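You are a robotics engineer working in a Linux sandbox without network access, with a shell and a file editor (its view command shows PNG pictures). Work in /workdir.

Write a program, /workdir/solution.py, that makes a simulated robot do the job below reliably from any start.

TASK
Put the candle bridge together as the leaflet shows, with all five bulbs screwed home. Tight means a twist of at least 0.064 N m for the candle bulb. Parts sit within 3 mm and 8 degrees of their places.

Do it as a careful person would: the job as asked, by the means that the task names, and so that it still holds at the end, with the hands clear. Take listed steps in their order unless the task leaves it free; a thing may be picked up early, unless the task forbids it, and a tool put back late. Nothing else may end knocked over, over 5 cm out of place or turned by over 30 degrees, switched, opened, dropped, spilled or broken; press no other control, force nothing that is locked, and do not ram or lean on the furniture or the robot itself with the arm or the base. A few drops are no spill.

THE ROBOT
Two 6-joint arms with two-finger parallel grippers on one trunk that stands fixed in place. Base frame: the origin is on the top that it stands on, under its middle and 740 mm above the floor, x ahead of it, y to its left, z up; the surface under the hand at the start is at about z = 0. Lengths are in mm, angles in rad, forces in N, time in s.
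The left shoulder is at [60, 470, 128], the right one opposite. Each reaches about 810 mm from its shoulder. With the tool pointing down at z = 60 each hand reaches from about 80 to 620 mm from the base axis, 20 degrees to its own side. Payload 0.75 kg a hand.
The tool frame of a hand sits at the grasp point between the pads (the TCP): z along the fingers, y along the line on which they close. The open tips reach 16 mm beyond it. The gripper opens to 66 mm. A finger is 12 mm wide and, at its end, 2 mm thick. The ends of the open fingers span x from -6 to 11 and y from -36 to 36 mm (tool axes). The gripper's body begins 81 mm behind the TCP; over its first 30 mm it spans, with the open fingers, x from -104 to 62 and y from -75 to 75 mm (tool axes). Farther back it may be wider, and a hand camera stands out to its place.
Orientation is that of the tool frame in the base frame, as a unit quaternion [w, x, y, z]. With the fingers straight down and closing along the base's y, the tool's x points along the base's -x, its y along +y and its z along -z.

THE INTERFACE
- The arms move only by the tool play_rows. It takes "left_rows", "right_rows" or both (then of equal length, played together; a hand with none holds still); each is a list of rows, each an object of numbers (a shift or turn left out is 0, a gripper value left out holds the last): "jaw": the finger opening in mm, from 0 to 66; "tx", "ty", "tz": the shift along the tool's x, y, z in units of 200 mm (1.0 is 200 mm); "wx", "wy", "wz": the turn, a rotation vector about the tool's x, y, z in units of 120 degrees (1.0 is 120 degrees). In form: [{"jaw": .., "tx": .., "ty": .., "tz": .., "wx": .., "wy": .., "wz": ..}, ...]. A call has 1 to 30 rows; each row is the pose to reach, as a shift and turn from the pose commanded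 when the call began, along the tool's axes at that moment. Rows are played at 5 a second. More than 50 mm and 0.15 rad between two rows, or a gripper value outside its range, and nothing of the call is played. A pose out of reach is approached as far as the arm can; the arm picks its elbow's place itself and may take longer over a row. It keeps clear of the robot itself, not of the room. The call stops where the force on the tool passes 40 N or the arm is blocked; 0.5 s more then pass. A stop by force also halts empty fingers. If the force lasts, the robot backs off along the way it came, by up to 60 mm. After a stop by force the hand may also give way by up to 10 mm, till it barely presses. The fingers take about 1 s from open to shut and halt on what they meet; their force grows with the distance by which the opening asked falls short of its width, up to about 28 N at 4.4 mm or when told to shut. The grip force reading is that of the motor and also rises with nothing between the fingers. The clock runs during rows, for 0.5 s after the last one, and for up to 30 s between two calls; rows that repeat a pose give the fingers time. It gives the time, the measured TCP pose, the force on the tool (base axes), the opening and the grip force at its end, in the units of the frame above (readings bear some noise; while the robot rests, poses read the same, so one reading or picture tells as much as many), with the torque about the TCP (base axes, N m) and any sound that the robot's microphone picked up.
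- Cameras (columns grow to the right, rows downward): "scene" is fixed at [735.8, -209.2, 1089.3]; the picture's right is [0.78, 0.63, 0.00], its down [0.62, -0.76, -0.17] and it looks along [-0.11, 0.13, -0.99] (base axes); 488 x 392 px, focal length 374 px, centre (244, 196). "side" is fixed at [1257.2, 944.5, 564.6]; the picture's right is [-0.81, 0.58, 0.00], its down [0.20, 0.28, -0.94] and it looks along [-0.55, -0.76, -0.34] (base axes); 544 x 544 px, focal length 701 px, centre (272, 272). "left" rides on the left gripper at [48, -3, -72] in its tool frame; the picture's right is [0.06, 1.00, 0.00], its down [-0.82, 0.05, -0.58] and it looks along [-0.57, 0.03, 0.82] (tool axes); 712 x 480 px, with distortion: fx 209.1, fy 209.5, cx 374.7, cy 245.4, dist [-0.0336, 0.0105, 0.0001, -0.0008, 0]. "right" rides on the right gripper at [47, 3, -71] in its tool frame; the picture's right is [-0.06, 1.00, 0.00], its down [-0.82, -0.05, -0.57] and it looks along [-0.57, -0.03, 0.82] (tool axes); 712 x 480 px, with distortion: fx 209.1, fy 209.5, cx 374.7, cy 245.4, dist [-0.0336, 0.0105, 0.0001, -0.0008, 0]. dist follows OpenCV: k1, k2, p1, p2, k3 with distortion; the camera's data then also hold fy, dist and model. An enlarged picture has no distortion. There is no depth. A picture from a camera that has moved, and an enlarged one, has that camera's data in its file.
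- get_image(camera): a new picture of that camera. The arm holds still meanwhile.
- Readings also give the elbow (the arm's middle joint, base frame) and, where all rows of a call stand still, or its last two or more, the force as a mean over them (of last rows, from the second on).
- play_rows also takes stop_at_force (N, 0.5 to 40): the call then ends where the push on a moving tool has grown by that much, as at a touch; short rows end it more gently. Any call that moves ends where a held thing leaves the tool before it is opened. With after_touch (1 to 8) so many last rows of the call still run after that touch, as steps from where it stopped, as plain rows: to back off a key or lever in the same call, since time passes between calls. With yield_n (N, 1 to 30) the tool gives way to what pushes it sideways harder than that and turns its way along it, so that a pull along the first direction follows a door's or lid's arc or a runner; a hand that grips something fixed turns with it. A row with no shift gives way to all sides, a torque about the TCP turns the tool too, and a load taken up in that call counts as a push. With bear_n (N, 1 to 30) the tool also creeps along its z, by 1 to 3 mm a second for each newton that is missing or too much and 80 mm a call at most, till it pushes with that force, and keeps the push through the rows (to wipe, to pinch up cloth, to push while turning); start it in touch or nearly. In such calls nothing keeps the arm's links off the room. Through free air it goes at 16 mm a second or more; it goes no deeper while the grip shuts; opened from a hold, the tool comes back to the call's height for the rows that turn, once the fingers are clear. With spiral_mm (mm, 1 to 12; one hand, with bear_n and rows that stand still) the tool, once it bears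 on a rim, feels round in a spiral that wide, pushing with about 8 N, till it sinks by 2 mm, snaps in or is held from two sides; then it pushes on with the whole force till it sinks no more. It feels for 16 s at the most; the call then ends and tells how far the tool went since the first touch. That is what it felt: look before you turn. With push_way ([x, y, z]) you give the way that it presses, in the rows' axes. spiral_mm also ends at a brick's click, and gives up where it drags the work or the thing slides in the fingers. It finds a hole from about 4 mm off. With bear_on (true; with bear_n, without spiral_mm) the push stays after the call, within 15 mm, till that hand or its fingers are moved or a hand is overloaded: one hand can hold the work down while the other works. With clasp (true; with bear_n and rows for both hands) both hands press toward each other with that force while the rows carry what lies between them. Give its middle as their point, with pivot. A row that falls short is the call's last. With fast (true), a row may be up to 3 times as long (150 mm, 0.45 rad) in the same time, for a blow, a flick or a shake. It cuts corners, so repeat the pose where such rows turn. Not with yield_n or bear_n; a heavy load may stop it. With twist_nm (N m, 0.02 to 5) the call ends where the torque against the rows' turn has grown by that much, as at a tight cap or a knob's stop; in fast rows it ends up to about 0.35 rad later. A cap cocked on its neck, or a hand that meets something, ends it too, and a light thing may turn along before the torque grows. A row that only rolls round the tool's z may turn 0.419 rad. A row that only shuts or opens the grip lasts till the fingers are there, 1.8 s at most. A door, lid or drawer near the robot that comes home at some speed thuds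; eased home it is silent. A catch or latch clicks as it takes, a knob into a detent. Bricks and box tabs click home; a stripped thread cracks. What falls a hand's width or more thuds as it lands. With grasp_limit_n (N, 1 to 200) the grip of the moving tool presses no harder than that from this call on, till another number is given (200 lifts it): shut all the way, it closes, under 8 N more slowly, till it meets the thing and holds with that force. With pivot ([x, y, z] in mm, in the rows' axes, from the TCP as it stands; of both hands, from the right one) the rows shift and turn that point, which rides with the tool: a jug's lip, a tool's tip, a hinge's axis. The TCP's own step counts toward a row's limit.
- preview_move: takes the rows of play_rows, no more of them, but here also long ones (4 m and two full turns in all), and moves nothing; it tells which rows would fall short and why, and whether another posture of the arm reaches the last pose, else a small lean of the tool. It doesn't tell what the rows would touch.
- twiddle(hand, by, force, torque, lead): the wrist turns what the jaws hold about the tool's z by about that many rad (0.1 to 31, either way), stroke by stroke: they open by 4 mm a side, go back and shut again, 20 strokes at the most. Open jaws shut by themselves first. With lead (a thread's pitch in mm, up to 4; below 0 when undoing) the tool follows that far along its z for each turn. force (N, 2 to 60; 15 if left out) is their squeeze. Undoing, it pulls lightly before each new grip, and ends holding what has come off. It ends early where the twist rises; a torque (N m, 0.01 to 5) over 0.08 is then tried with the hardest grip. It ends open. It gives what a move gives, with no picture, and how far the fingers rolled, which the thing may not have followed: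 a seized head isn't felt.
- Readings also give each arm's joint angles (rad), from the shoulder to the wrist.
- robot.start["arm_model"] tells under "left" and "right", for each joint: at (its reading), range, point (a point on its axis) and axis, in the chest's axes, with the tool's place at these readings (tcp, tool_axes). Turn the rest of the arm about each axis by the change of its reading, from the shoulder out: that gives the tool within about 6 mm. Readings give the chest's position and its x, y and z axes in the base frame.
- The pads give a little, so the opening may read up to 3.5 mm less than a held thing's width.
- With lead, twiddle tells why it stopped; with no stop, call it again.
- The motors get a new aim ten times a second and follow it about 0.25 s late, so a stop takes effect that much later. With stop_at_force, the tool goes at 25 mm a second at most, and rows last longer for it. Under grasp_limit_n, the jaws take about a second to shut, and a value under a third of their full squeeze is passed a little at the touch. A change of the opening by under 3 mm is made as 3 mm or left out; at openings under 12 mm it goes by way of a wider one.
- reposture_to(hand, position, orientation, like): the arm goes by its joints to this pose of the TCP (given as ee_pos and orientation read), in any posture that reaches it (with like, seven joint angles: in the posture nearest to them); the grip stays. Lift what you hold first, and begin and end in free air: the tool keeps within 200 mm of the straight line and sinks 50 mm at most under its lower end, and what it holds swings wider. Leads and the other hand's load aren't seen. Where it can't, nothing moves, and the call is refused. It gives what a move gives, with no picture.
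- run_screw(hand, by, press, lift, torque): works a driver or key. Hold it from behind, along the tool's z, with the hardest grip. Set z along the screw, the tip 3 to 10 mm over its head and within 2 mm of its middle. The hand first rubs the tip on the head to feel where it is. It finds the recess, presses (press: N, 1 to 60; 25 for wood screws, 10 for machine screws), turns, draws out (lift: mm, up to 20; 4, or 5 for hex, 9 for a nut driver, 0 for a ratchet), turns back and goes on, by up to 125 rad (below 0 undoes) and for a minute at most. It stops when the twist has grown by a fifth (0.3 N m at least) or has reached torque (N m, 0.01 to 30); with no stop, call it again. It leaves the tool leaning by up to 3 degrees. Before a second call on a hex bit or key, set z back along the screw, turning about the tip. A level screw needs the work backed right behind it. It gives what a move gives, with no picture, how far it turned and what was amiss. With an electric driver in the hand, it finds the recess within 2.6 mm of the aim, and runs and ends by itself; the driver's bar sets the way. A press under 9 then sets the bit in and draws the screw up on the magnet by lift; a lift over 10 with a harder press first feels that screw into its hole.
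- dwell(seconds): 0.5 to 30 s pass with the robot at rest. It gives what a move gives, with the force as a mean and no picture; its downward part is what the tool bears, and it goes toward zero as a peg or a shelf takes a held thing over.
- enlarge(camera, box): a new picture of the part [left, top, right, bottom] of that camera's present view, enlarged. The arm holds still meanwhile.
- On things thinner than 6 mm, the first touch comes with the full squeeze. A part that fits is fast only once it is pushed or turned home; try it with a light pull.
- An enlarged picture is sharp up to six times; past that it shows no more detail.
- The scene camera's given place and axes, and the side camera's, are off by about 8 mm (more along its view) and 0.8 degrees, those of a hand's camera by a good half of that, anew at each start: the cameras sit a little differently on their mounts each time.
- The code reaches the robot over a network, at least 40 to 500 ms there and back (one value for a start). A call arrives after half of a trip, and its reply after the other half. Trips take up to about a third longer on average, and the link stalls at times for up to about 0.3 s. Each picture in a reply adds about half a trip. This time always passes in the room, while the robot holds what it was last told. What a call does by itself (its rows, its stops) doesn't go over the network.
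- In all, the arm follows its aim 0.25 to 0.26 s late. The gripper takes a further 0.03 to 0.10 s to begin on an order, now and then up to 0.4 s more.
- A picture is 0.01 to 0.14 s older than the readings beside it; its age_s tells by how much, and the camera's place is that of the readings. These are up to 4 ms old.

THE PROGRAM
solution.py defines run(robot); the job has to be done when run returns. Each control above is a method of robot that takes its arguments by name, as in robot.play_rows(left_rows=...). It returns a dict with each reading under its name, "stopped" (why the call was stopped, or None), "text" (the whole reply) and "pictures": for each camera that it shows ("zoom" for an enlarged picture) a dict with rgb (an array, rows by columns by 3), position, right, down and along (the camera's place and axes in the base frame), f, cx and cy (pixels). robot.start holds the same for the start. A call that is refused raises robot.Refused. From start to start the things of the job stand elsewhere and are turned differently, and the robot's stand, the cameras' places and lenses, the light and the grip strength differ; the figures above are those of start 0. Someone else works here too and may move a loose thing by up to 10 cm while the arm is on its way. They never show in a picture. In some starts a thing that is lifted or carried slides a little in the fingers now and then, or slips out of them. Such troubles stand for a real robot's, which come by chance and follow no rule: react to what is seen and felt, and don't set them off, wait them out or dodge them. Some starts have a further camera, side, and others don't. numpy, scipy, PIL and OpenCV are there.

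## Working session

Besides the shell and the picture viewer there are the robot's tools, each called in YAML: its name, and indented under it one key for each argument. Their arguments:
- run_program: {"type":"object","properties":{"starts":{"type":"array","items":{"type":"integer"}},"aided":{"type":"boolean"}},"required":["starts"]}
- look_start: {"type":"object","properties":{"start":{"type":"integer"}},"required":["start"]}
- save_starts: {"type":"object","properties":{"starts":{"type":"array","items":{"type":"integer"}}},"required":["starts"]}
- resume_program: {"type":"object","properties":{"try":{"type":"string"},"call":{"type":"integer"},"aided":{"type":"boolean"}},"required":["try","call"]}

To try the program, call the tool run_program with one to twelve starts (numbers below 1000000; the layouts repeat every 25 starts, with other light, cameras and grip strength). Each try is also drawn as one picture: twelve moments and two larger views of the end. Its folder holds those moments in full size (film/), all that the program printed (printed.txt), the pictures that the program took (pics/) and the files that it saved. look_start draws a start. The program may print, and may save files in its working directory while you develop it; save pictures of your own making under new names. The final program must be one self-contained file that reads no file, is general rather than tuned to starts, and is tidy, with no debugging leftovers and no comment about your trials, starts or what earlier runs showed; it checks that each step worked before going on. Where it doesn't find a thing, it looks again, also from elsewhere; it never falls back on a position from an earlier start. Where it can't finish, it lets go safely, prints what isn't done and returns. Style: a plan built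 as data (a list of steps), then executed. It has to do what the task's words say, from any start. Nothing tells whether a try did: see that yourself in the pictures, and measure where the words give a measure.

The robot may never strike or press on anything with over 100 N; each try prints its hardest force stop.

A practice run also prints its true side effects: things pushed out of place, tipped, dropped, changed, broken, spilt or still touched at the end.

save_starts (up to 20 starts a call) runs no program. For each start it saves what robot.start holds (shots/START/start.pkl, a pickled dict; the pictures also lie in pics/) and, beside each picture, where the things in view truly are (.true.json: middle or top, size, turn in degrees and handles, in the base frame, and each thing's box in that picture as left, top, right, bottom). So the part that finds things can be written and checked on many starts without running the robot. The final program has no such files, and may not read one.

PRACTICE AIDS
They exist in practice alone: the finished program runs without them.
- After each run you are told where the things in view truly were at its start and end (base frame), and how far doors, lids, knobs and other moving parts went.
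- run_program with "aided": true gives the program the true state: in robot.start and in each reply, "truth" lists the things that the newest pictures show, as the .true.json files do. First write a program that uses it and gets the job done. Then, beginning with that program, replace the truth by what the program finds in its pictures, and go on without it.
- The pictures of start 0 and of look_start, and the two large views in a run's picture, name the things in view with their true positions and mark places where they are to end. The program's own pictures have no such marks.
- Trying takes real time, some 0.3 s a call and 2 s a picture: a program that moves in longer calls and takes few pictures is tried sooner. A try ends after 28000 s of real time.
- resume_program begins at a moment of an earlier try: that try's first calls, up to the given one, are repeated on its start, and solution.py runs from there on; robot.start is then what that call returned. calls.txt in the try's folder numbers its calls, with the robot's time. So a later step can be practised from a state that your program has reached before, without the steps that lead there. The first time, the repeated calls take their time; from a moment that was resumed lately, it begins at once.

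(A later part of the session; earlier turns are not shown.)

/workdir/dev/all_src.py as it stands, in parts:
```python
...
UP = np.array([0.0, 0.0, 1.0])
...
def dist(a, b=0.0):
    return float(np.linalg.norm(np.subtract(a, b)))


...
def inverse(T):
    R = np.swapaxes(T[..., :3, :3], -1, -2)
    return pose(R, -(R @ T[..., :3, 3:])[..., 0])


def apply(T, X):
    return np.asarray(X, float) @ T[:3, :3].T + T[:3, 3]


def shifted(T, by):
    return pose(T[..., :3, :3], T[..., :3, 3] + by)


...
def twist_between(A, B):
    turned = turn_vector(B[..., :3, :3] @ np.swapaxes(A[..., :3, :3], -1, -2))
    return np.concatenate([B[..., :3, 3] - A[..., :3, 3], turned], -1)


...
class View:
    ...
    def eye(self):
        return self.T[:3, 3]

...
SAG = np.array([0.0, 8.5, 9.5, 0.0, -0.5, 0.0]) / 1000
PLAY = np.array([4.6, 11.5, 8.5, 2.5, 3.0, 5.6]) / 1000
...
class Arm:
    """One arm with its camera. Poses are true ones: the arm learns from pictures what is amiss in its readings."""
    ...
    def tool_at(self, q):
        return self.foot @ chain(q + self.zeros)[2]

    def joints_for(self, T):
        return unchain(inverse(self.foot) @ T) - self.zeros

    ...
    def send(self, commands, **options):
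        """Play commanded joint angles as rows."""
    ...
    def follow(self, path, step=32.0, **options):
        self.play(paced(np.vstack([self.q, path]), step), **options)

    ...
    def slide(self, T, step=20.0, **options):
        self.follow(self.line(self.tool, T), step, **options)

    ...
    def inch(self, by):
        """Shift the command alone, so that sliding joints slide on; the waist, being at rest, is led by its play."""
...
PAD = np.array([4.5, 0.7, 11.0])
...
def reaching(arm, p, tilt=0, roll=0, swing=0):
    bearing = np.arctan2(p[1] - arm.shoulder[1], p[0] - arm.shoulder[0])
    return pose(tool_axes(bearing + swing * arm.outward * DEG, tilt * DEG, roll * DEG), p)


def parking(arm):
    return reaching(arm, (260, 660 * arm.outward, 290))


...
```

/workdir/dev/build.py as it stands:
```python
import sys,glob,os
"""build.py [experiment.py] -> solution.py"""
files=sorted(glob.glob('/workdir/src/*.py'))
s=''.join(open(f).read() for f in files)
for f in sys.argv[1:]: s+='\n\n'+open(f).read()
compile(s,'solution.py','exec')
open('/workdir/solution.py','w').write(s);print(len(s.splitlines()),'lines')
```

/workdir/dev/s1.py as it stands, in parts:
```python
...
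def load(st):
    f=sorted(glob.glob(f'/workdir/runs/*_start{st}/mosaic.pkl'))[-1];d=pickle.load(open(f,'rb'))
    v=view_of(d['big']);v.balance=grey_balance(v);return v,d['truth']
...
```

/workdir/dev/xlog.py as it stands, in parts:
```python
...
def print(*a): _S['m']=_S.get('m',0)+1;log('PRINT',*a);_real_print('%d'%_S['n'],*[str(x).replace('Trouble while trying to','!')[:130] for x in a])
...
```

```bash
cd /workdir/dev; cat > x15.py <<'E'
import pickle
np.set_printoptions(precision=1,suppress=True,linewidth=200)
def pj(a,point):
    return (np.array([apply(T,point) for T in a.tool_at(a.q+1e-4*np.eye(6))])-apply(a.tool,point)).T/1e-4
def ease2(a,point,goal,way,step,gate,tolerance,S,gain,rows=2,first=True):
    owed=np.zeros(6);out=[]
    for k in range(30):
        here,J,q=apply(a.tool,point),pj(a,point),a.q
        left,behind=(goal-here)@way,(J@owed)@way;aside=goal-here-left*way
        out.append((left,*aside,behind,-(np.array(a.reply[a.side+'_force'])@way)))
        if left<.5 or behind>15: break
        forward=min(left,step)*np.clip(2-dist(aside)/(tolerance+.25*abs(left-gate)),.25,1)
        ahead=a.joints_for(shifted(a.tool,forward*way))-q
        change=ahead+S*(np.linalg.pinv(J*S)@(gain*aside))
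        if k==0 and first:
            d=a.joints_for(shifted(a.tool,left*way))-q;s=np.sign(d);lead=s*(a.command-q+SAG)
            a_=np.where(np.abs(d)>.004,s*np.maximum(.8*PLAY-lead,0),0)
        else: a_=0
        a.send(np.linspace(a.command,a.command+change+a_,rows+1)[1:])
        moved=apply(a.tool,point)-here
        owed=(owed+change-(a.q-q))*(.6 if moved@way>.5*forward else 1)
    return out
def ease1(a,point,goal,way,step,gate,tolerance):
    out=[];a.owed=np.zeros(3)
    for _ in range(30):
        here=apply(a.tool,point);left,behind=(goal-here)@way,a.owed@way
        aside,strain=goal-here-left*way,a.owed-behind*way
        out.append((left,*aside,behind,-(np.array(a.reply[a.side+'_force'])@way)))
        if left<.5 or behind>15: break
        forward=min(left,step)*np.clip(2-dist(aside)/(tolerance+.25*abs(left-gate)),.25,1)
        wanted=strain+.7*aside;by=forward*way+wanted*min(1,4/(dist(wanted)+1e-9))-strain
        a.inch(by);moved=apply(a.tool,point)-here
        a.owed=(a.owed+by-moved)*(.75 if dist(moved)>.5*dist(by) else 1)
    return out
def run(robot):
    arms={s:Arm(robot,s) for s in('left','right')};D=[];rng=np.random.default_rng(int(robot.start['left_ee_pos'][0]*10))
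    for s in arms: arms[s].follow(arms[s].joints_for(parking(arms[s]))[None])
    A=np.array([.15,.4,.1,1,1,.3]);B=np.array([.3,.4,.25,1,1,.3]);C=np.array([.03,.4,.02,1,1,.3])
    for side,p,tilt,roll,sw in (('right',(424,82,200),45,0,0),('right',(424,-82,200),12,0,0),('right',(480,-42,130),55,60,20),('right',(424,160,190),60,0,0)):
        a=arms[side];T=reaching(a,p,tilt,roll,sw);point=inverse(T)[:3,:3]@(-25*UP)+PAD
        for rep in range(2):
          for name in ('old','A','B','C','A4','Aslide'):
            a.follow(a.joints_for(shifted(T,(*rng.normal(0,15,2),70)))[None]);a.follow(a.joints_for(shifted(T,50*UP))[None]);a.slide(shifted(T,16*UP),18)
            G=shifted(T,(*rng.normal(0,.7,2),0));goal=apply(G,point)-5*UP;t0=a.reply['t']
            if name in('old','Aslide'): a.slide(shifted(G,9*UP),4)
            if name=='old': o=ease1(a,point,goal,-UP,2,5,.9)
            else: o=ease2(a,point,goal,-UP,2 if name=='Aslide' else 2.5,5,.9,dict(A=A,B=B,C=C)[name[0]],.4 if name=='A4' else .7)
            D.append((p,name,np.array(o),twist_between(G,a.tool)[3:],a.reply['t']-t0,a.q))
            pickle.dump(D,open('D.pkl','wb'))
        a.follow(a.joints_for(shifted(T,60*UP))[None])
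E
python3 build.py x15.py
cat > y6.py <<'E'
import pickle,numpy as np,glob,sys
np.set_printoptions(precision=1,suppress=True,linewidth=200)
D=[d for f in glob.glob('/workdir/runs/%s_*/D.pkl'%sys.argv[1]) for d in pickle.load(open(f,'rb'))]
for p in list(dict.fromkeys(d[0] for d in D))+[None]:
    print(p,[d[5] for d in D if d[0]==p][:1])
    for name in dict.fromkeys(d[1] for d in D):
        E=[d for d in D if d[1]==name and p in(None,d[0])]
        lat=np.concatenate([np.linalg.norm(d[2][d[2][:,0]<7.5,1:4],axis=1) for d in E])
        print('  %7s lat rms %.2f max %.1f >1.3 %.2f | behind max %.1f | F max %.1f | over %.1f | tilt %.1f max %.1f| t %.0f'%(name,np.sqrt((lat**2).mean()),lat.max(),(lat>1.3).mean(),max(d[2][:,4].max() for d in E),max(d[2][:,5].max() for d in E),min(d[2][-1,0] for d in E),np.mean([np.linalg.norm(d[3][:2]) for d in E])*57,np.max([np.linalg.norm(d[3][:2]) for d in E])*57,np.mean([d[4] for d in E])))
E
```

```text
2380 lines
```

run_program:
  starts: [0,3,5]

```text
start 0: the program crashed; ended at 494 s after 332 calls; force stops 0; side effects: bridge base is still touched; picture: runs/029_start0/film.png
truly, at the start (base frame, mm): candle bridge middle [460.0, 0.0, 79.0], turned 90.0 degrees; drip cup middle [662.0, -250.0, 15.0], turned 31.0 degrees; candle sleeve middle [343.0, -444.0, 10.0], turned 150.0 degrees; drip cup middle [584.0, -248.0, 14.0], turned 147.0 degrees; candle sleeve middle [579.0, -375.0, 42.0], turned 90.0 degrees; drip cup middle [515.0, -300.0, 18.0], turned 90.0 degrees; candle sleeve middle [480.0, -230.0, 28.0], turned -3.0 degrees; drip cup middle [423.0, -284.0, 18.0], turned -152.0 degrees; candle sleeve middle [423.0, -350.0, 42.0], turned 176.0 degrees; drip cup middle [309.0, -228.0,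 6.0], turned -8.0 degrees; candle sleeve middle [314.0, -366.0, 30.0], turned 178.0 degrees; wooden tree middle [582.0, 207.0, 24.0], turned 65.0 degrees; wooden tree middle [561.0, 294.0, 32.0], turned 88.0 degrees; wooden tree middle [532.0, 209.0, 9.0], turned -2.0 degrees; wooden tree middle [601.0, 244.0, 24.0], turned -101.0 degrees; candle bulb middle [642.0, 209.0, 9.0], turned 1.0 degrees
truly, at the end (base frame, mm): candle bridge middle [460.0, 0.0, 79.0], turned 90.0 degrees; drip cup middle [662.0, -250.0, 15.0], turned 31.0 degrees; candle sleeve middle [343.0, -444.0, 10.0], turned 150.0 degrees; drip cup middle [584.0, -248.0, 14.0], turned 147.0 degrees; candle sleeve middle [579.0, -375.0, 42.0], turned 90.0 degrees; drip cup middle [515.0, -300.0, 18.0], turned 90.0 degrees; candle sleeve middle [480.0, -229.0, 28.0], turned -3.0 degrees; drip cup middle [423.0, -284.0, 18.0], turned -152.0 degrees; candle sleeve middle [423.0, -350.0, 42.0], turned 176.0 degrees; drip cup middle [309.0, -228.0, 6.0], turned -8.0 degrees; candle sleeve middle [314.0, -366.0, 30.0], turned 178.0 degrees; wooden tree middle [582.0, 207.0, 24.0], turned 65.0 degrees; wooden tree middle [561.0, 294.0, 32.0], turned 88.0 degrees; wooden tree middle [532.0, 209.0, 9.0], turned -2.0 degrees; wooden tree middle [601.0, 244.0, 24.0], turned -101.0 degrees; candle bulb middle [642.0, 209.0, 9.0], turned 1.0 degrees
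Traceback (most recent call last):
  File "solution.py", line 2373, in run
    a.follow(a.joints_for(shifted(T,(*rng.normal(0,15,2),70)))[None]);a.follow(a.joints_for(shifted(T,50*UP))[None]);a.slide(shifted(T,16*UP),18)
    ~~~~~~~~^^^^^^^^^^^^^^^^^^^^^^^^^^^^^^^^^^^^^^^^^^^^^^^^^^^^^^^^^
  File "solution.py", line 833, in follow
    self.play(paced(np.vstack([self.q, path]), step), **options)
    ~~~~~~~~~^^^^^^^^^^^^^^^^^^^^^^^^^^^^^^^^^^^^^^^^^^^^^^^^^^^
  File "solution.py", line 828, in play
    self.send(np.array(commands), **options)
    ~~~~~~~~~^^^^^^^^^^^^^^^^^^^^^^^^^^^^^^^
  File "solution.py", line 813, in send
    self.read(self.robot.play_rows(**{self.side + '_rows': rows}, **options))
              ~~~~~~~~~~~~~~~~~~~~^^^^^^^^^^^^^^^^^^^^^^^^^^^^^^^^^^^^^^^^^^
Refused: row 1 steps farther than a row can; nothing moved

start 3: the program ran to its end; ended at 801 s after 649 calls; force stops 0; side effects: none; picture: runs/029_start3/film.png
truly, at the start (base frame, mm): candle bridge middle [429.0, 9.0, 79.0], turned 95.0 degrees; drip cup middle [676.0, -430.0, 12.0], turned 79.0 degrees; candle sleeve middle [628.0, -262.0, 42.0], turned 139.0 degrees; drip cup middle [579.0, -300.0, 18.0], turned 90.0 degrees; candle sleeve middle [571.0, -358.0, 42.0], turned -76.0 degrees; drip cup middle [515.0, -300.0, 18.0], turned 90.0 degrees; candle sleeve middle [408.0, -386.0, 42.0], turned 134.0 degrees; drip cup middle [441.0, -321.0, 18.0], turned -113.0 degrees; candle sleeve middle [520.0, -219.0, 10.0], turned 1.0 degrees; drip cup middle [311.0, -287.0, 6.0], turned 76.0 degrees; candle sleeve middle [315.0, -349.0, 30.0], turned -179.0 degrees; wooden tree middle [596.0, 215.0, 24.0], turned -16.0 degrees; wooden tree middle [538.0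, 218.0, 24.0], turned 137.0 degrees; wooden tree middle [483.0, 290.0, 32.0], turned 90.0 degrees; wooden tree middle [419.0, 290.0, 32.0], turned 90.0 degrees; candle bulb middle [685.0, 311.0, 28.0], turned 103.0 degrees
truly, at the end (base frame, mm): candle bridge middle [427.0, 12.0, 79.0], turned 95.0 degrees; drip cup middle [676.0, -430.0, 12.0], turned 79.0 degrees; candle sleeve middle [628.0, -262.0, 42.0], turned 139.0 degrees; drip cup middle [579.0, -300.0, 18.0], turned 90.0 degrees; candle sleeve middle [571.0, -358.0, 42.0], turned -76.0 degrees; drip cup middle [515.0, -300.0, 18.0], turned 90.0 degrees; candle sleeve middle [408.0, -386.0, 42.0], turned 134.0 degrees; drip cup middle [441.0, -321.0, 18.0], turned -113.0 degrees; candle sleeve middle [520.0, -219.0, 10.0], turned 1.0 degrees; drip cup middle [311.0, -287.0, 6.0], turned 76.0 degrees; candle sleeve middle [315.0, -349.0, 30.0], turned -179.0 degrees; wooden tree middle [596.0, 215.0, 24.0], turned -16.0 degrees; wooden tree middle [538.0, 218.0, 24.0], turned 137.0 degrees; wooden tree middle [483.0, 290.0, 32.0], turned 90.0 degrees; wooden tree middle [419.0, 290.0, 32.0], turned 90.0 degrees; candle bulb middle [685.0, 311.0, 28.0], turned 103.0 degrees

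start 5: the program crashed; ended at 458 s after 323 calls; force stops 0; side effects: bridge base is still touched; picture: runs/029_start5/film.png
truly, at the start (base frame, mm): candle bridge middle [451.0, 3.0, 79.0], turned 88.0 degrees; drip cup middle [603.0, -487.0, 6.0], turned -101.0 degrees; candle sleeve middle [493.0, -457.0, 10.0], turned 1.0 degrees; drip cup middle [579.0, -300.0, 18.0], turned 90.0 degrees; candle sleeve middle [577.0, -238.0, 30.0], turned 108.0 degrees; drip cup middle [515.0, -300.0, 18.0], turned 90.0 degrees; candle sleeve middle [431.0, -321.0, 42.0], turned -152.0 degrees; drip cup middle [459.0, -258.0, 18.0], turned -65.0 degrees; candle sleeve middle [530.0, -347.0, 42.0], turned -12.0 degrees; drip cup middle [307.0, -246.0, 6.0], turned -142.0 degrees; candle sleeve middle [369.0, -373.0, 42.0], turned -155.0 degrees; wooden tree middle [611.0, 290.0, 32.0], turned 90.0 degrees; wooden tree middle [501.0, 235.0, 17.0], turned -68.0 degrees; wooden tree middle [539.0, 240.0, 24.0], turned -160.0 degrees; wooden tree middle [419.0, 290.0, 32.0], turned 90.0 degrees; candle bulb middle [561.0, 406.0, 28.0], turned 123.0 degrees
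truly, at the end (base frame, mm): candle bridge middle [451.0, 3.0, 79.0], turned 88.0 degrees; drip cup middle [603.0, -487.0, 6.0], turned -101.0 degrees; candle sleeve middle [493.0, -457.0, 10.0], turned 1.0 degrees; drip cup middle [579.0, -300.0, 18.0], turned 90.0 degrees; candle sleeve middle [577.0, -238.0, 30.0], turned 108.0 degrees; drip cup middle [515.0, -300.0, 18.0], turned 90.0 degrees; candle sleeve middle [431.0, -321.0, 42.0], turned -152.0 degrees; drip cup middle [459.0, -258.0, 18.0], turned -65.0 degrees; candle sleeve middle [530.0, -347.0, 42.0], turned -12.0 degrees; drip cup middle [307.0, -246.0, 6.0], turned -142.0 degrees; candle sleeve middle [369.0, -373.0, 42.0], turned -155.0 degrees; wooden tree middle [611.0, 290.0, 32.0], turned 90.0 degrees; wooden tree middle [501.0, 235.0, 17.0], turned -68.0 degrees; wooden tree middle [539.0, 240.0, 24.0], turned -160.0 degrees; wooden tree middle [419.0, 290.0, 32.0], turned 90.0 degrees; candle bulb middle [561.0, 406.0, 28.0], turned 123.0 degrees
Traceback (most recent call last):
  File "solution.py", line 2373, in run
    a.follow(a.joints_for(shifted(T,(*rng.normal(0,15,2),70)))[None]);a.follow(a.joints_for(shifted(T,50*UP))[None]);a.slide(shifted(T,16*UP),18)
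    ~~~~~~~~^^^^^^^^^^^^^^^^^^^^^^^^^^^^^^^^^^^^^^^^^^^^^^^^^^^^^^^^^
  File "solution.py", line 833, in follow
    self.play(paced(np.vstack([self.q, path]), step), **options)
    ~~~~~~~~~^^^^^^^^^^^^^^^^^^^^^^^^^^^^^^^^^^^^^^^^^^^^^^^^^^^
  File "solution.py", line 828, in play
    self.send(np.array(commands), **options)
    ~~~~~~~~~^^^^^^^^^^^^^^^^^^^^^^^^^^^^^^^
  File "solution.py", line 813, in send
    self.read(self.robot.play_rows(**{self.side + '_rows': rows}, **options))
              ~~~~~~~~~~~~~~~~~~~~^^^^^^^^^^^^^^^^^^^^^^^^^^^^^^^^^^^^^^^^^^
Refused: row 1 steps farther than a row can; nothing moved
```

```bash
cd /workdir/dev; python3 y6.py 029
```

```text
(424, 82, 200) [array([ 1. ,  0.6,  1. ,  0. ,  0.8, -0. ])]
      old lat rms 0.98 max 2.9 >1.3 0.11 | behind max 7.1 | F max 2.8 | over -2.6 | tilt 0.4 max 0.6| t 12
        A lat rms 0.70 max 1.8 >1.3 0.09 | behind max 6.4 | F max 3.3 | over -2.9 | tilt 0.6 max 0.9| t 14
        B lat rms 0.66 max 1.6 >1.3 0.03 | behind max 7.0 | F max 2.9 | over -4.1 | tilt 0.6 max 0.9| t 14
        C lat rms 0.69 max 1.5 >1.3 0.03 | behind max 5.0 | F max 3.1 | over -1.3 | tilt 0.7 max 1.3| t 12
       A4 lat rms 0.87 max 1.3 >1.3 0.00 | behind max 7.3 | F max 2.8 | over -2.3 | tilt 0.6 max 1.0| t 12
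   Aslide lat rms 0.65 max 1.3 >1.3 0.07 | behind max 6.5 | F max 2.7 | over -1.6 | tilt 0.5 max 0.8| t 11
(424, -82, 200) [array([ 0.8,  0.5,  1. , -0. ,  1.4,  0. ])]
      old lat rms 0.61 max 1.4 >1.3 0.04 | behind max 5.0 | F max 4.0 | over -2.7 | tilt 0.3 max 0.5| t 11
        A lat rms 0.73 max 1.9 >1.3 0.04 | behind max 2.3 | F max 4.3 | over -3.5 | tilt 0.5 max 0.9| t 11
        B lat rms 0.86 max 2.0 >1.3 0.12 | behind max 3.9 | F max 4.1 | over -0.9 | tilt 0.4 max 0.7| t 10
        C lat rms 0.75 max 2.0 >1.3 0.03 | behind max 4.0 | F max 4.0 | over -2.3 | tilt 0.5 max 0.9| t 11
       A4 lat rms 0.74 max 1.4 >1.3 0.04 | behind max 2.5 | F max 4.3 | over -2.1 | tilt 0.3 max 0.5| t 12
   Aslide lat rms 0.63 max 1.3 >1.3 0.03 | behind max 2.1 | F max 3.7 | over -1.2 | tilt 0.5 max 0.8| t 11
(480, -42, 130) [array([ 0.9,  0.4,  1.6, -1.1,  0.5,  2.4])]
      old lat rms 4.19 max 5.3 >1.3 0.67 | behind max 16.7 | F max 30.5 | over -1.7 | tilt 2.4 max 4.5| t 14
        A lat rms 2.36 max 3.6 >1.3 0.59 | behind max 15.4 | F max 24.8 | over -0.6 | tilt 5.0 max 10.8| t 14
        B lat rms 0.71 max 1.0 >1.3 0.00 | behind max 1.7 | F max 4.1 | over -0.8 | tilt 0.6 max 1.0| t 10
        C lat rms 1.11 max 1.4 >1.3 0.22 | behind max 1.6 | F max 4.0 | over -2.0 | tilt 1.6 max 2.7| t 11
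       A4 lat rms 1.33 max 2.1 >1.3 0.50 | behind max 1.6 | F max 3.6 | over -2.6 | tilt 1.4 max 2.7| t 11
   Aslide lat rms 0.83 max 1.4 >1.3 0.20 | behind max 2.5 | F max 3.6 | over -0.8 | tilt 0.6 max 0.7| t 12
(424, 160, 190) [array([ 1. ,  0.8,  0.9,  0. ,  0.5, -0. ])]
      old lat rms 0.48 max 0.9 >1.3 0.00 | behind max 6.1 | F max 3.1 | over -1.4 | tilt 0.3 max 0.3| t 11
        A lat rms 0.30 max 0.7 >1.3 0.00 | behind max 5.2 | F max 2.2 | over -0.2 | tilt 0.9 max 1.1| t 11
        B lat rms 0.87 max 1.4 >1.3 0.12 | behind max 5.4 | F max 2.4 | over -0.8 | tilt 0.6 max 0.8| t 12
        C lat rms 0.97 max 2.3 >1.3 0.12 | behind max 6.1 | F max 2.1 | over -3.2 | tilt 1.5 max 1.5| t 15
       A4 lat rms 0.74 max 1.3 >1.3 0.08 | behind max 5.6 | F max 2.2 | over -1.4 | tilt 1.1 max 1.2| t 12
   Aslide lat rms 0.78 max 1.7 >1.3 0.08 | behind max 4.7 | F max 3.4 | over -0.0 | tilt 0.7 max 0.8| t 13
None []
      old lat rms 1.93 max 5.3 >1.3 0.18 | behind max 16.7 | F max 30.5 | over -2.7 | tilt 0.8 max 4.5| t 12
        A lat rms 1.23 max 3.6 >1.3 0.17 | behind max 15.4 | F max 24.8 | over -3.5 | tilt 1.4 max 10.8| t 12
        B lat rms 0.75 max 2.0 >1.3 0.07 | behind max 7.0 | F max 4.1 | over -4.1 | tilt 0.5 max 1.0| t 12
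        C lat rms 0.82 max 2.3 >1.3 0.07 | behind max 6.1 | F max 4.0 | over -3.2 | tilt 0.8 max 2.7| t 12
       A4 lat rms 0.88 max 2.1 >1.3 0.09 | behind max 7.3 | F max 4.3 | over -2.6 | tilt 0.6 max 2.7| t 12
   Aslide lat rms 0.69 max 1.7 >1.3 0.07 | behind max 6.5 | F max 3.7 | over -1.6 | tilt 0.5 max 0.8| t 11
```

```bash
cd /workdir; wc -l src/*.py; ls dev runs; cat src/d_arm.py
```

```text
   305 src/a_geom.py
    66 src/b_models.py
   281 src/c_vision.py
   243 src/d_arm.py
   103 src/e_scene.py
   326 src/f_parts.py
   100 src/g_world.py
   353 src/h_plan.py
   503 src/i_job.py
    48 src/j_run.py
  2328 total
dev:
L
a.txt
a1.py
a2.py
a3.py
a4.py
a5.py
a6.py
a7.py
a8.py
a9.py
all_src.py
b.txt
base0.py
br0.pkl
br6.pkl
br8.pkl
build.py
dimfit.py
ed.py
fit0.py
fix.pkl
lib.py
p1.py
p2.py
p3.py
p4.py
parts.pkl
plot.py
q1.py
q2.py
q3.py
q4.py
q5.py
r1.py
r2.py
r3.py
r4.py
r5.py
s1.py
s2.py
s3.py
s4.py
s5.py
s6.py
s7.py
s8.py
s9.py
show.py
side0.npy
v1.py
v2.py
v3.py
v4.py
v5.py
v6.py
vlog.py
worlds.pkl
x1.py
x10.py
x11.py
x12.py
x13.py
x14.py
x15.py
x2.py
x3.py
x4.py
x5.py
x6.py
x7.py
x8.py
x9.py
xbase.py
xlog.py
y1.py
y2.py
y3.py
y4.py
y5.py
y6.py

runs:
003_start4
004_start0
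005_start0
006_start0
007_start0
007_start6
007_start8
008_start0
009_start0
010_start0
011_start0
012_start0
013_start0
014_start0
015_start0
015_start1
015_start10
015_start11
015_start2
015_start3
015_start4
015_start5
015_start6
015_start7
015_start8
015_start9
016_start12
016_start13
016_start14
016_start15
016_start16
016_start17
016_start18
016_start19
016_start20
016_start21
016_start22
016_start23
017_start0
018_start0
018_start3
019_start0
020_start0
021_start0
022_start0
023_start0
024_start0
024_start1
024_start3
025_start0
025_start3
026_start0
027_start0
028_start0
029_start0
029_start3
029_start5


# ---------------------------------------------------------------- the arms

UPPER_ARM, ELBOW_OFFSET, FOREARM, HAND = 305.85, 0.19596, 300.0, 199.7
JOINT_LOW = np.array([-2.6, -1.2, 0.42, -2.9, 0.25, -2.95])
JOINT_HIGH = np.array([2.6, 1.17, 2.9, 2.9, 2.13, 2.95])
# A joint comes to rest SAG beyond its command, less PLAY in the direction that it last moved.
SAG = np.array([0.0, 8.5, 9.5, 0.0, -0.5, 0.0]) / 1000
PLAY = np.array([4.6, 11.5, 8.5, 2.5, 3.0, 5.6]) / 1000
# What may be amiss in an arm: joint zeros, the camera's shift and turn on its mount, the foot's shift and tilt.
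AMISS = np.array([0.02, 0.012, 0.012] + [0.025] * 3 + [3.5] * 3 + [0.006] * 3 + [20, 20, 3] + [0.005] * 2)
POSE_NOISE = np.diag([0.25] * 3 + [0.0008] * 3) ** 2
WIDE_OPEN = 66.0


class Mishap(Exception):
    """Something did not go as planned."""


def chain(q):
    """Elbow, wrist and tool pose for joint angles (... x 6), reckoned from the shoulder."""
    waist = rot_z(q[..., 0])
    elbow = (waist @ rot_y(q[..., 1] + ELBOW_OFFSET))[..., 2] * UPPER_ARM
    forearm = waist @ rot_y(q[..., 1] + q[..., 2])
    wrist = elbow + forearm[..., 2] * FOREARM
    R = forearm @ rot_z(q[..., 3]) @ rot_y(q[..., 4]) @ rot_z(q[..., 5])
    return elbow, wrist, pose(R, wrist + R[..., 2] * HAND)


def unchain(T):
    """Joint angles for tool poses (... x 4 x 4) reckoned from the shoulder; the arm is stretched if too short."""
    x, y, z = np.moveaxis(T[..., :3, 3] - T[..., :3, 2] * HAND, -1, 0)
    bend = np.arccos(np.clip((x * x + y * y + z * z - UPPER_ARM ** 2 - FOREARM ** 2) / (2 * UPPER_ARM * FOREARM), -1, 1))
    lean = np.arctan2(np.hypot(x, y), z) - np.arctan2(FOREARM * np.sin(bend), UPPER_ARM + FOREARM * np.cos(bend))
    waist = np.arctan2(y, x)
    M = np.swapaxes(rot_z(waist) @ rot_y(lean + bend), -1, -2) @ T[..., :3, :3]
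    return np.stack([waist, lean - ELBOW_OFFSET, bend + ELBOW_OFFSET, np.arctan2(M[..., 1, 2], M[..., 0, 2]),
                     np.arccos(np.clip(M[..., 2, 2], -1, 1)), np.arctan2(M[..., 2, 1], -M[..., 2, 0])], -1)


def within_limits(q):
    return ((q > JOINT_LOW) & (q < JOINT_HIGH)).all(-1)


def tool_axes(bearing, tilt, roll):
    """A tool that points down, tilted towards a bearing; with no roll its camera is on the near, lower side."""
    return rot_z(bearing) @ rot_y(np.pi - np.asarray(tilt)) @ rot_z(roll)


def paced(path, step=32.0, swing=0.12):
    """A joint path cut anew into rows that start and end gently."""
    fine = np.vstack([np.linspace(a, b, 12, endpoint=False) for a, b in zip(path, path[1:])] + [path[-1:]])
    T = chain(fine)[2]
    moves = twist_between(T[:-1], T[1:])
    effort = np.max([np.linalg.norm(moves[:, :3], axis=1) / step, np.linalg.norm(moves[:, 3:], axis=1) / swing,
                     np.abs(np.diff(fine, axis=0)).max(1) / 0.14], 0)
    done = np.r_[0, np.cumsum(effort + 1e-9)]
    if done[-1] < 2:
        marks = np.linspace(0, done[-1], int(done[-1] * 2) + 2)[1:]
    else:
        marks = np.r_[np.linspace(0.4, done[-1] - 0.7, int(done[-1] - 1.1) + 2), done[-1] - 0.2, done[-1]]
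    return np.stack([np.interp(marks, done, fine[:, j]) for j in range(6)], 1)


class Arm:
    """One arm with its camera. Poses are true ones: the arm learns from pictures what is amiss in its readings."""

    def __init__(self, robot, side):
        self.robot, self.side = robot, side
        self.outward = 1.0 if side == 'left' else -1.0
        self.shoulder = np.array([60.0, 470 * self.outward, 128.0])
        self.read(robot.start)
        picture = robot.start['pictures'][side]
        self.read_mount = inverse(shifted(chain(self.q)[2], self.shoulder)) @ camera_pose(picture)
        self.focal, self.middle = picture['f'], np.array([picture['cx'], picture['cy']])
        self.size = np.array(picture['rgb'].shape[1::-1], float)
        self.balance = np.ones(3)
        self.command, self.owed = self.q - SAG * 0.6, np.zeros(3)
        self.jaw, self.held = WIDE_OPEN, None
        self.forget()

    def forget(self):
        self.sightings, self.amiss, self.doubt = [], np.zeros(len(AMISS)), np.eye(len(AMISS))
        self.calibrated = False
        self.zeros, self.mount, self.foot = self.build(self.amiss)

    def read(self, reply):
        w, x, y, z = reply[self.side + '_orientation']
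        R = Rotation.from_quat([x, y, z, w]).as_matrix()
        self.q = unchain(pose(R, np.array(reply[self.side + '_ee_pos']) - self.shoulder))
        self.opening, self.reply = reply[self.side + '_opening'], reply

    def build(self, amiss):
        e = amiss * AMISS
        return e[:6], nudged(self.read_mount, e[6:12]), pose(turn([e[15], e[16], 0]), self.shoulder + e[12:15])

    def tool_at(self, q):
        return self.foot @ chain(q + self.zeros)[2]

    def joints_for(self, T):
        return unchain(inverse(self.foot) @ T) - self.zeros

    @property
    def tool(self):
        return self.tool_at(self.q)

    @property
    def camera(self):
        return self.tool @ self.mount

    def camera_slopes(self, q):
        """The camera's poses at some joint angles, and their twists with each thing amiss (N x 6 x 17)."""
        cameras = self.tool_at(q) @ self.mount
        slopes = []
        for change in 0.01 * np.eye(len(AMISS)):
            zeros, mount, foot = self.build(self.amiss + change)
            slopes.append(twist_between(cameras, foot @ chain(q + zeros)[2] @ mount) / 0.01)
        return cameras, np.stack(slopes, -1)

    def learn(self, camera, cov):
        """Take in where the camera truly is at the present joint angles."""
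        self.sightings.append((self.q, camera, np.linalg.inv(2 * cov + POSE_NOISE)))
        q, seen, weights = (np.array(column) for column in zip(*self.sightings))
        trust = np.ones(len(q))
        for _ in range(3):
            cameras, A = self.camera_slopes(q)
            misses = twist_between(cameras, seen)
            WA = weights @ A * trust[:, None, None]
            self.doubt = np.linalg.inv(np.einsum('nik,nil->kl', A, WA) + np.eye(len(AMISS)))
            step = self.doubt @ (np.einsum('nik,ni->k', WA, misses) - self.amiss)
            misses -= A @ step
            trust = 1 / (1 + (np.einsum('ni,nij,nj->n', misses, weights, misses) / 25) ** 2)
            self.amiss = self.amiss + step
            self.zeros, self.mount, self.foot = self.build(self.amiss)

    def camera_spread(self):
        """The twists, as columns, by which the camera may be off its reckoned pose."""
        A = self.camera_slopes(self.q[None])[1][0]
        return np.linalg.cholesky(A @ self.doubt @ A.T + 4 * POSE_NOISE)

    def look(self, zoom, at=None):
        """A view from the hand's camera, enlarged about a point; by default about the middle of its upper half."""
        centre = self.middle * (1, 0.5)
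        if at is not None:
            local = apply(inverse(self.camera), at)
            centre = self.middle + self.focal * local[:2] / max(local[2], 1.0)
        corner = np.clip(centre - self.size / zoom / 2, 0, self.size - self.size / zoom)
        box = [int(round(x)) for x in (*corner, *(corner + self.size / zoom))]
        picture = self.robot.enlarge(camera=self.side, box=box)['pictures']['zoom']
        self.q = unchain(shifted(camera_pose(picture) @ inverse(self.read_mount), -self.shoulder))
        return view_of(picture, self.camera, self.balance)

    def send(self, commands, **options):
        """Play commanded joint angles as rows."""
        for first in range(0, len(commands), 30):
            part = commands[first:first + 30]
            steps = twist_between(pose(), inverse(chain(self.command)[2]) @ chain(part)[2])
            steps /= [200] * 3 + [120 * DEG] * 3
            rows = [dict(zip(('tx', 'ty', 'tz', 'wx', 'wy', 'wz'), map(float, s)), jaw=self.jaw) for s in steps]
            self.read(self.robot.play_rows(**{self.side + '_rows': rows}, **options))
            self.command = part[-1]
            if self.reply['stopped']:
                self.command = self.q - SAG
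                raise Mishap(f"the {self.side} arm was stopped: {self.reply['stopped']}")

    def play(self, rows, touching=False, **options):
        """Go through joint angles, leading each joint by its play; in free air the command is then reckoned anew."""
        commands, rest, command = [], self.q, self.command
        for q in rows:
            moving = np.abs(q - rest) > 0.0004
            command = np.where(moving, q - SAG + PLAY * np.sign(q - rest), command)
            rest = np.where(moving, q, rest)
            commands.append(command)
        far, self.owed = np.abs(rows[-1] - self.q) > 0.05, np.zeros(3)
        self.send(np.array(commands), **options)
        if not touching:
            self.command = self.command + np.where(far, 0.6, 0.4) * (self.q - rest)

    def follow(self, path, step=32.0, **options):
        self.play(paced(np.vstack([self.q, path]), step), **options)

    def line(self, start, end):
        """Joint angles along a straight way between two tool poses."""
        twist = twist_between(start, end)
        n = int(max(dist(twist[:3]) / 12, dist(twist[3:]) / 0.08)) + 1
        return self.joints_for(np.array([nudged(start, twist * k / n) for k in range(1, n + 1)]))

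    def slide(self, T, step=20.0, **options):
        self.follow(self.line(self.tool, T), step, **options)

    def settle(self, T, tolerance=(1.0, 1.0, 1.5), point=(0, 0, 0), tries=6):
        """Bring a point of the tool to where it is at the pose T; gives the miss."""
        miss = apply(self.tool, point) - apply(T, point)
        for _ in range(tries):
            if dist(miss / tolerance) < 1 and dist(twist_between(self.tool, T)[3:]) < 0.02:
                break
            self.slide(T)
            miss = apply(self.tool, point) - apply(T, point)
        return miss

    def inch(self, by):
        """Shift the command alone, so that sliding joints slide on; the waist, being at rest, is led by its play."""
        change = self.joints_for(shifted(self.tool, by)) - self.q
        command, way = self.command + change, np.sign(change[0])
        if abs(change[0]) > 0.0005:
            lead = np.clip(way * (self.command[0] - self.q[0]), PLAY[0], PLAY[0] + 0.003)
            command[0] = self.q[0] + change[0] + way * lead
        self.send(np.linspace(self.command, command, 3)[1:])

    def ease(self, point, goal, way, step, gate, tolerance=0.9):
        """Bring a point of the tool to a goal in short steps, or as far as it goes freely; gives the distance left.

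        The point is steered onto the straight way by the time that it is as far from the goal as the gate."""
        for _ in range(36):
            here = apply(self.tool, point)
            left, behind = (goal - here) @ way, self.owed @ way
            if left < 0.5 or behind > 5.5:
                break
            aside, strain = goal - here - left * way, self.owed - behind * way
            forward = min(left, step) * np.clip(2 - dist(aside) / (tolerance + 0.25 * abs(left - gate)), 0.25, 1)
            wanted = strain + 0.7 * aside
            by = forward * way + wanted * min(1, 4 / (dist(wanted) + 1e-9)) - strain
            self.inch(by)
            moved = apply(self.tool, point) - here
            self.owed = (self.owed + by - moved) * (0.75 if dist(moved) > 0.5 * dist(by) else 1)
        return (goal - apply(self.tool, point)) @ way

    def relax(self):
        """After easing down, take the strain off the joints, so that the hand stays put while its fingers move."""
        command = self.command + self.joints_for(shifted(self.tool, 2.5 * UP - self.owed)) - self.q
        command[0], self.owed = self.q[0], np.zeros(3)
        self.send(command[None])

    def grip(self, jaw, force=200):
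        self.jaw = float(np.clip(jaw, 0, WIDE_OPEN))
        self.send(self.command[None], grasp_limit_n=force)
        return self.opening

    def spread_fingers(self):
        """Have the fingers open wide with the next move, unless they hold something."""
        if not self.held:
            self.jaw = WIDE_OPEN
```

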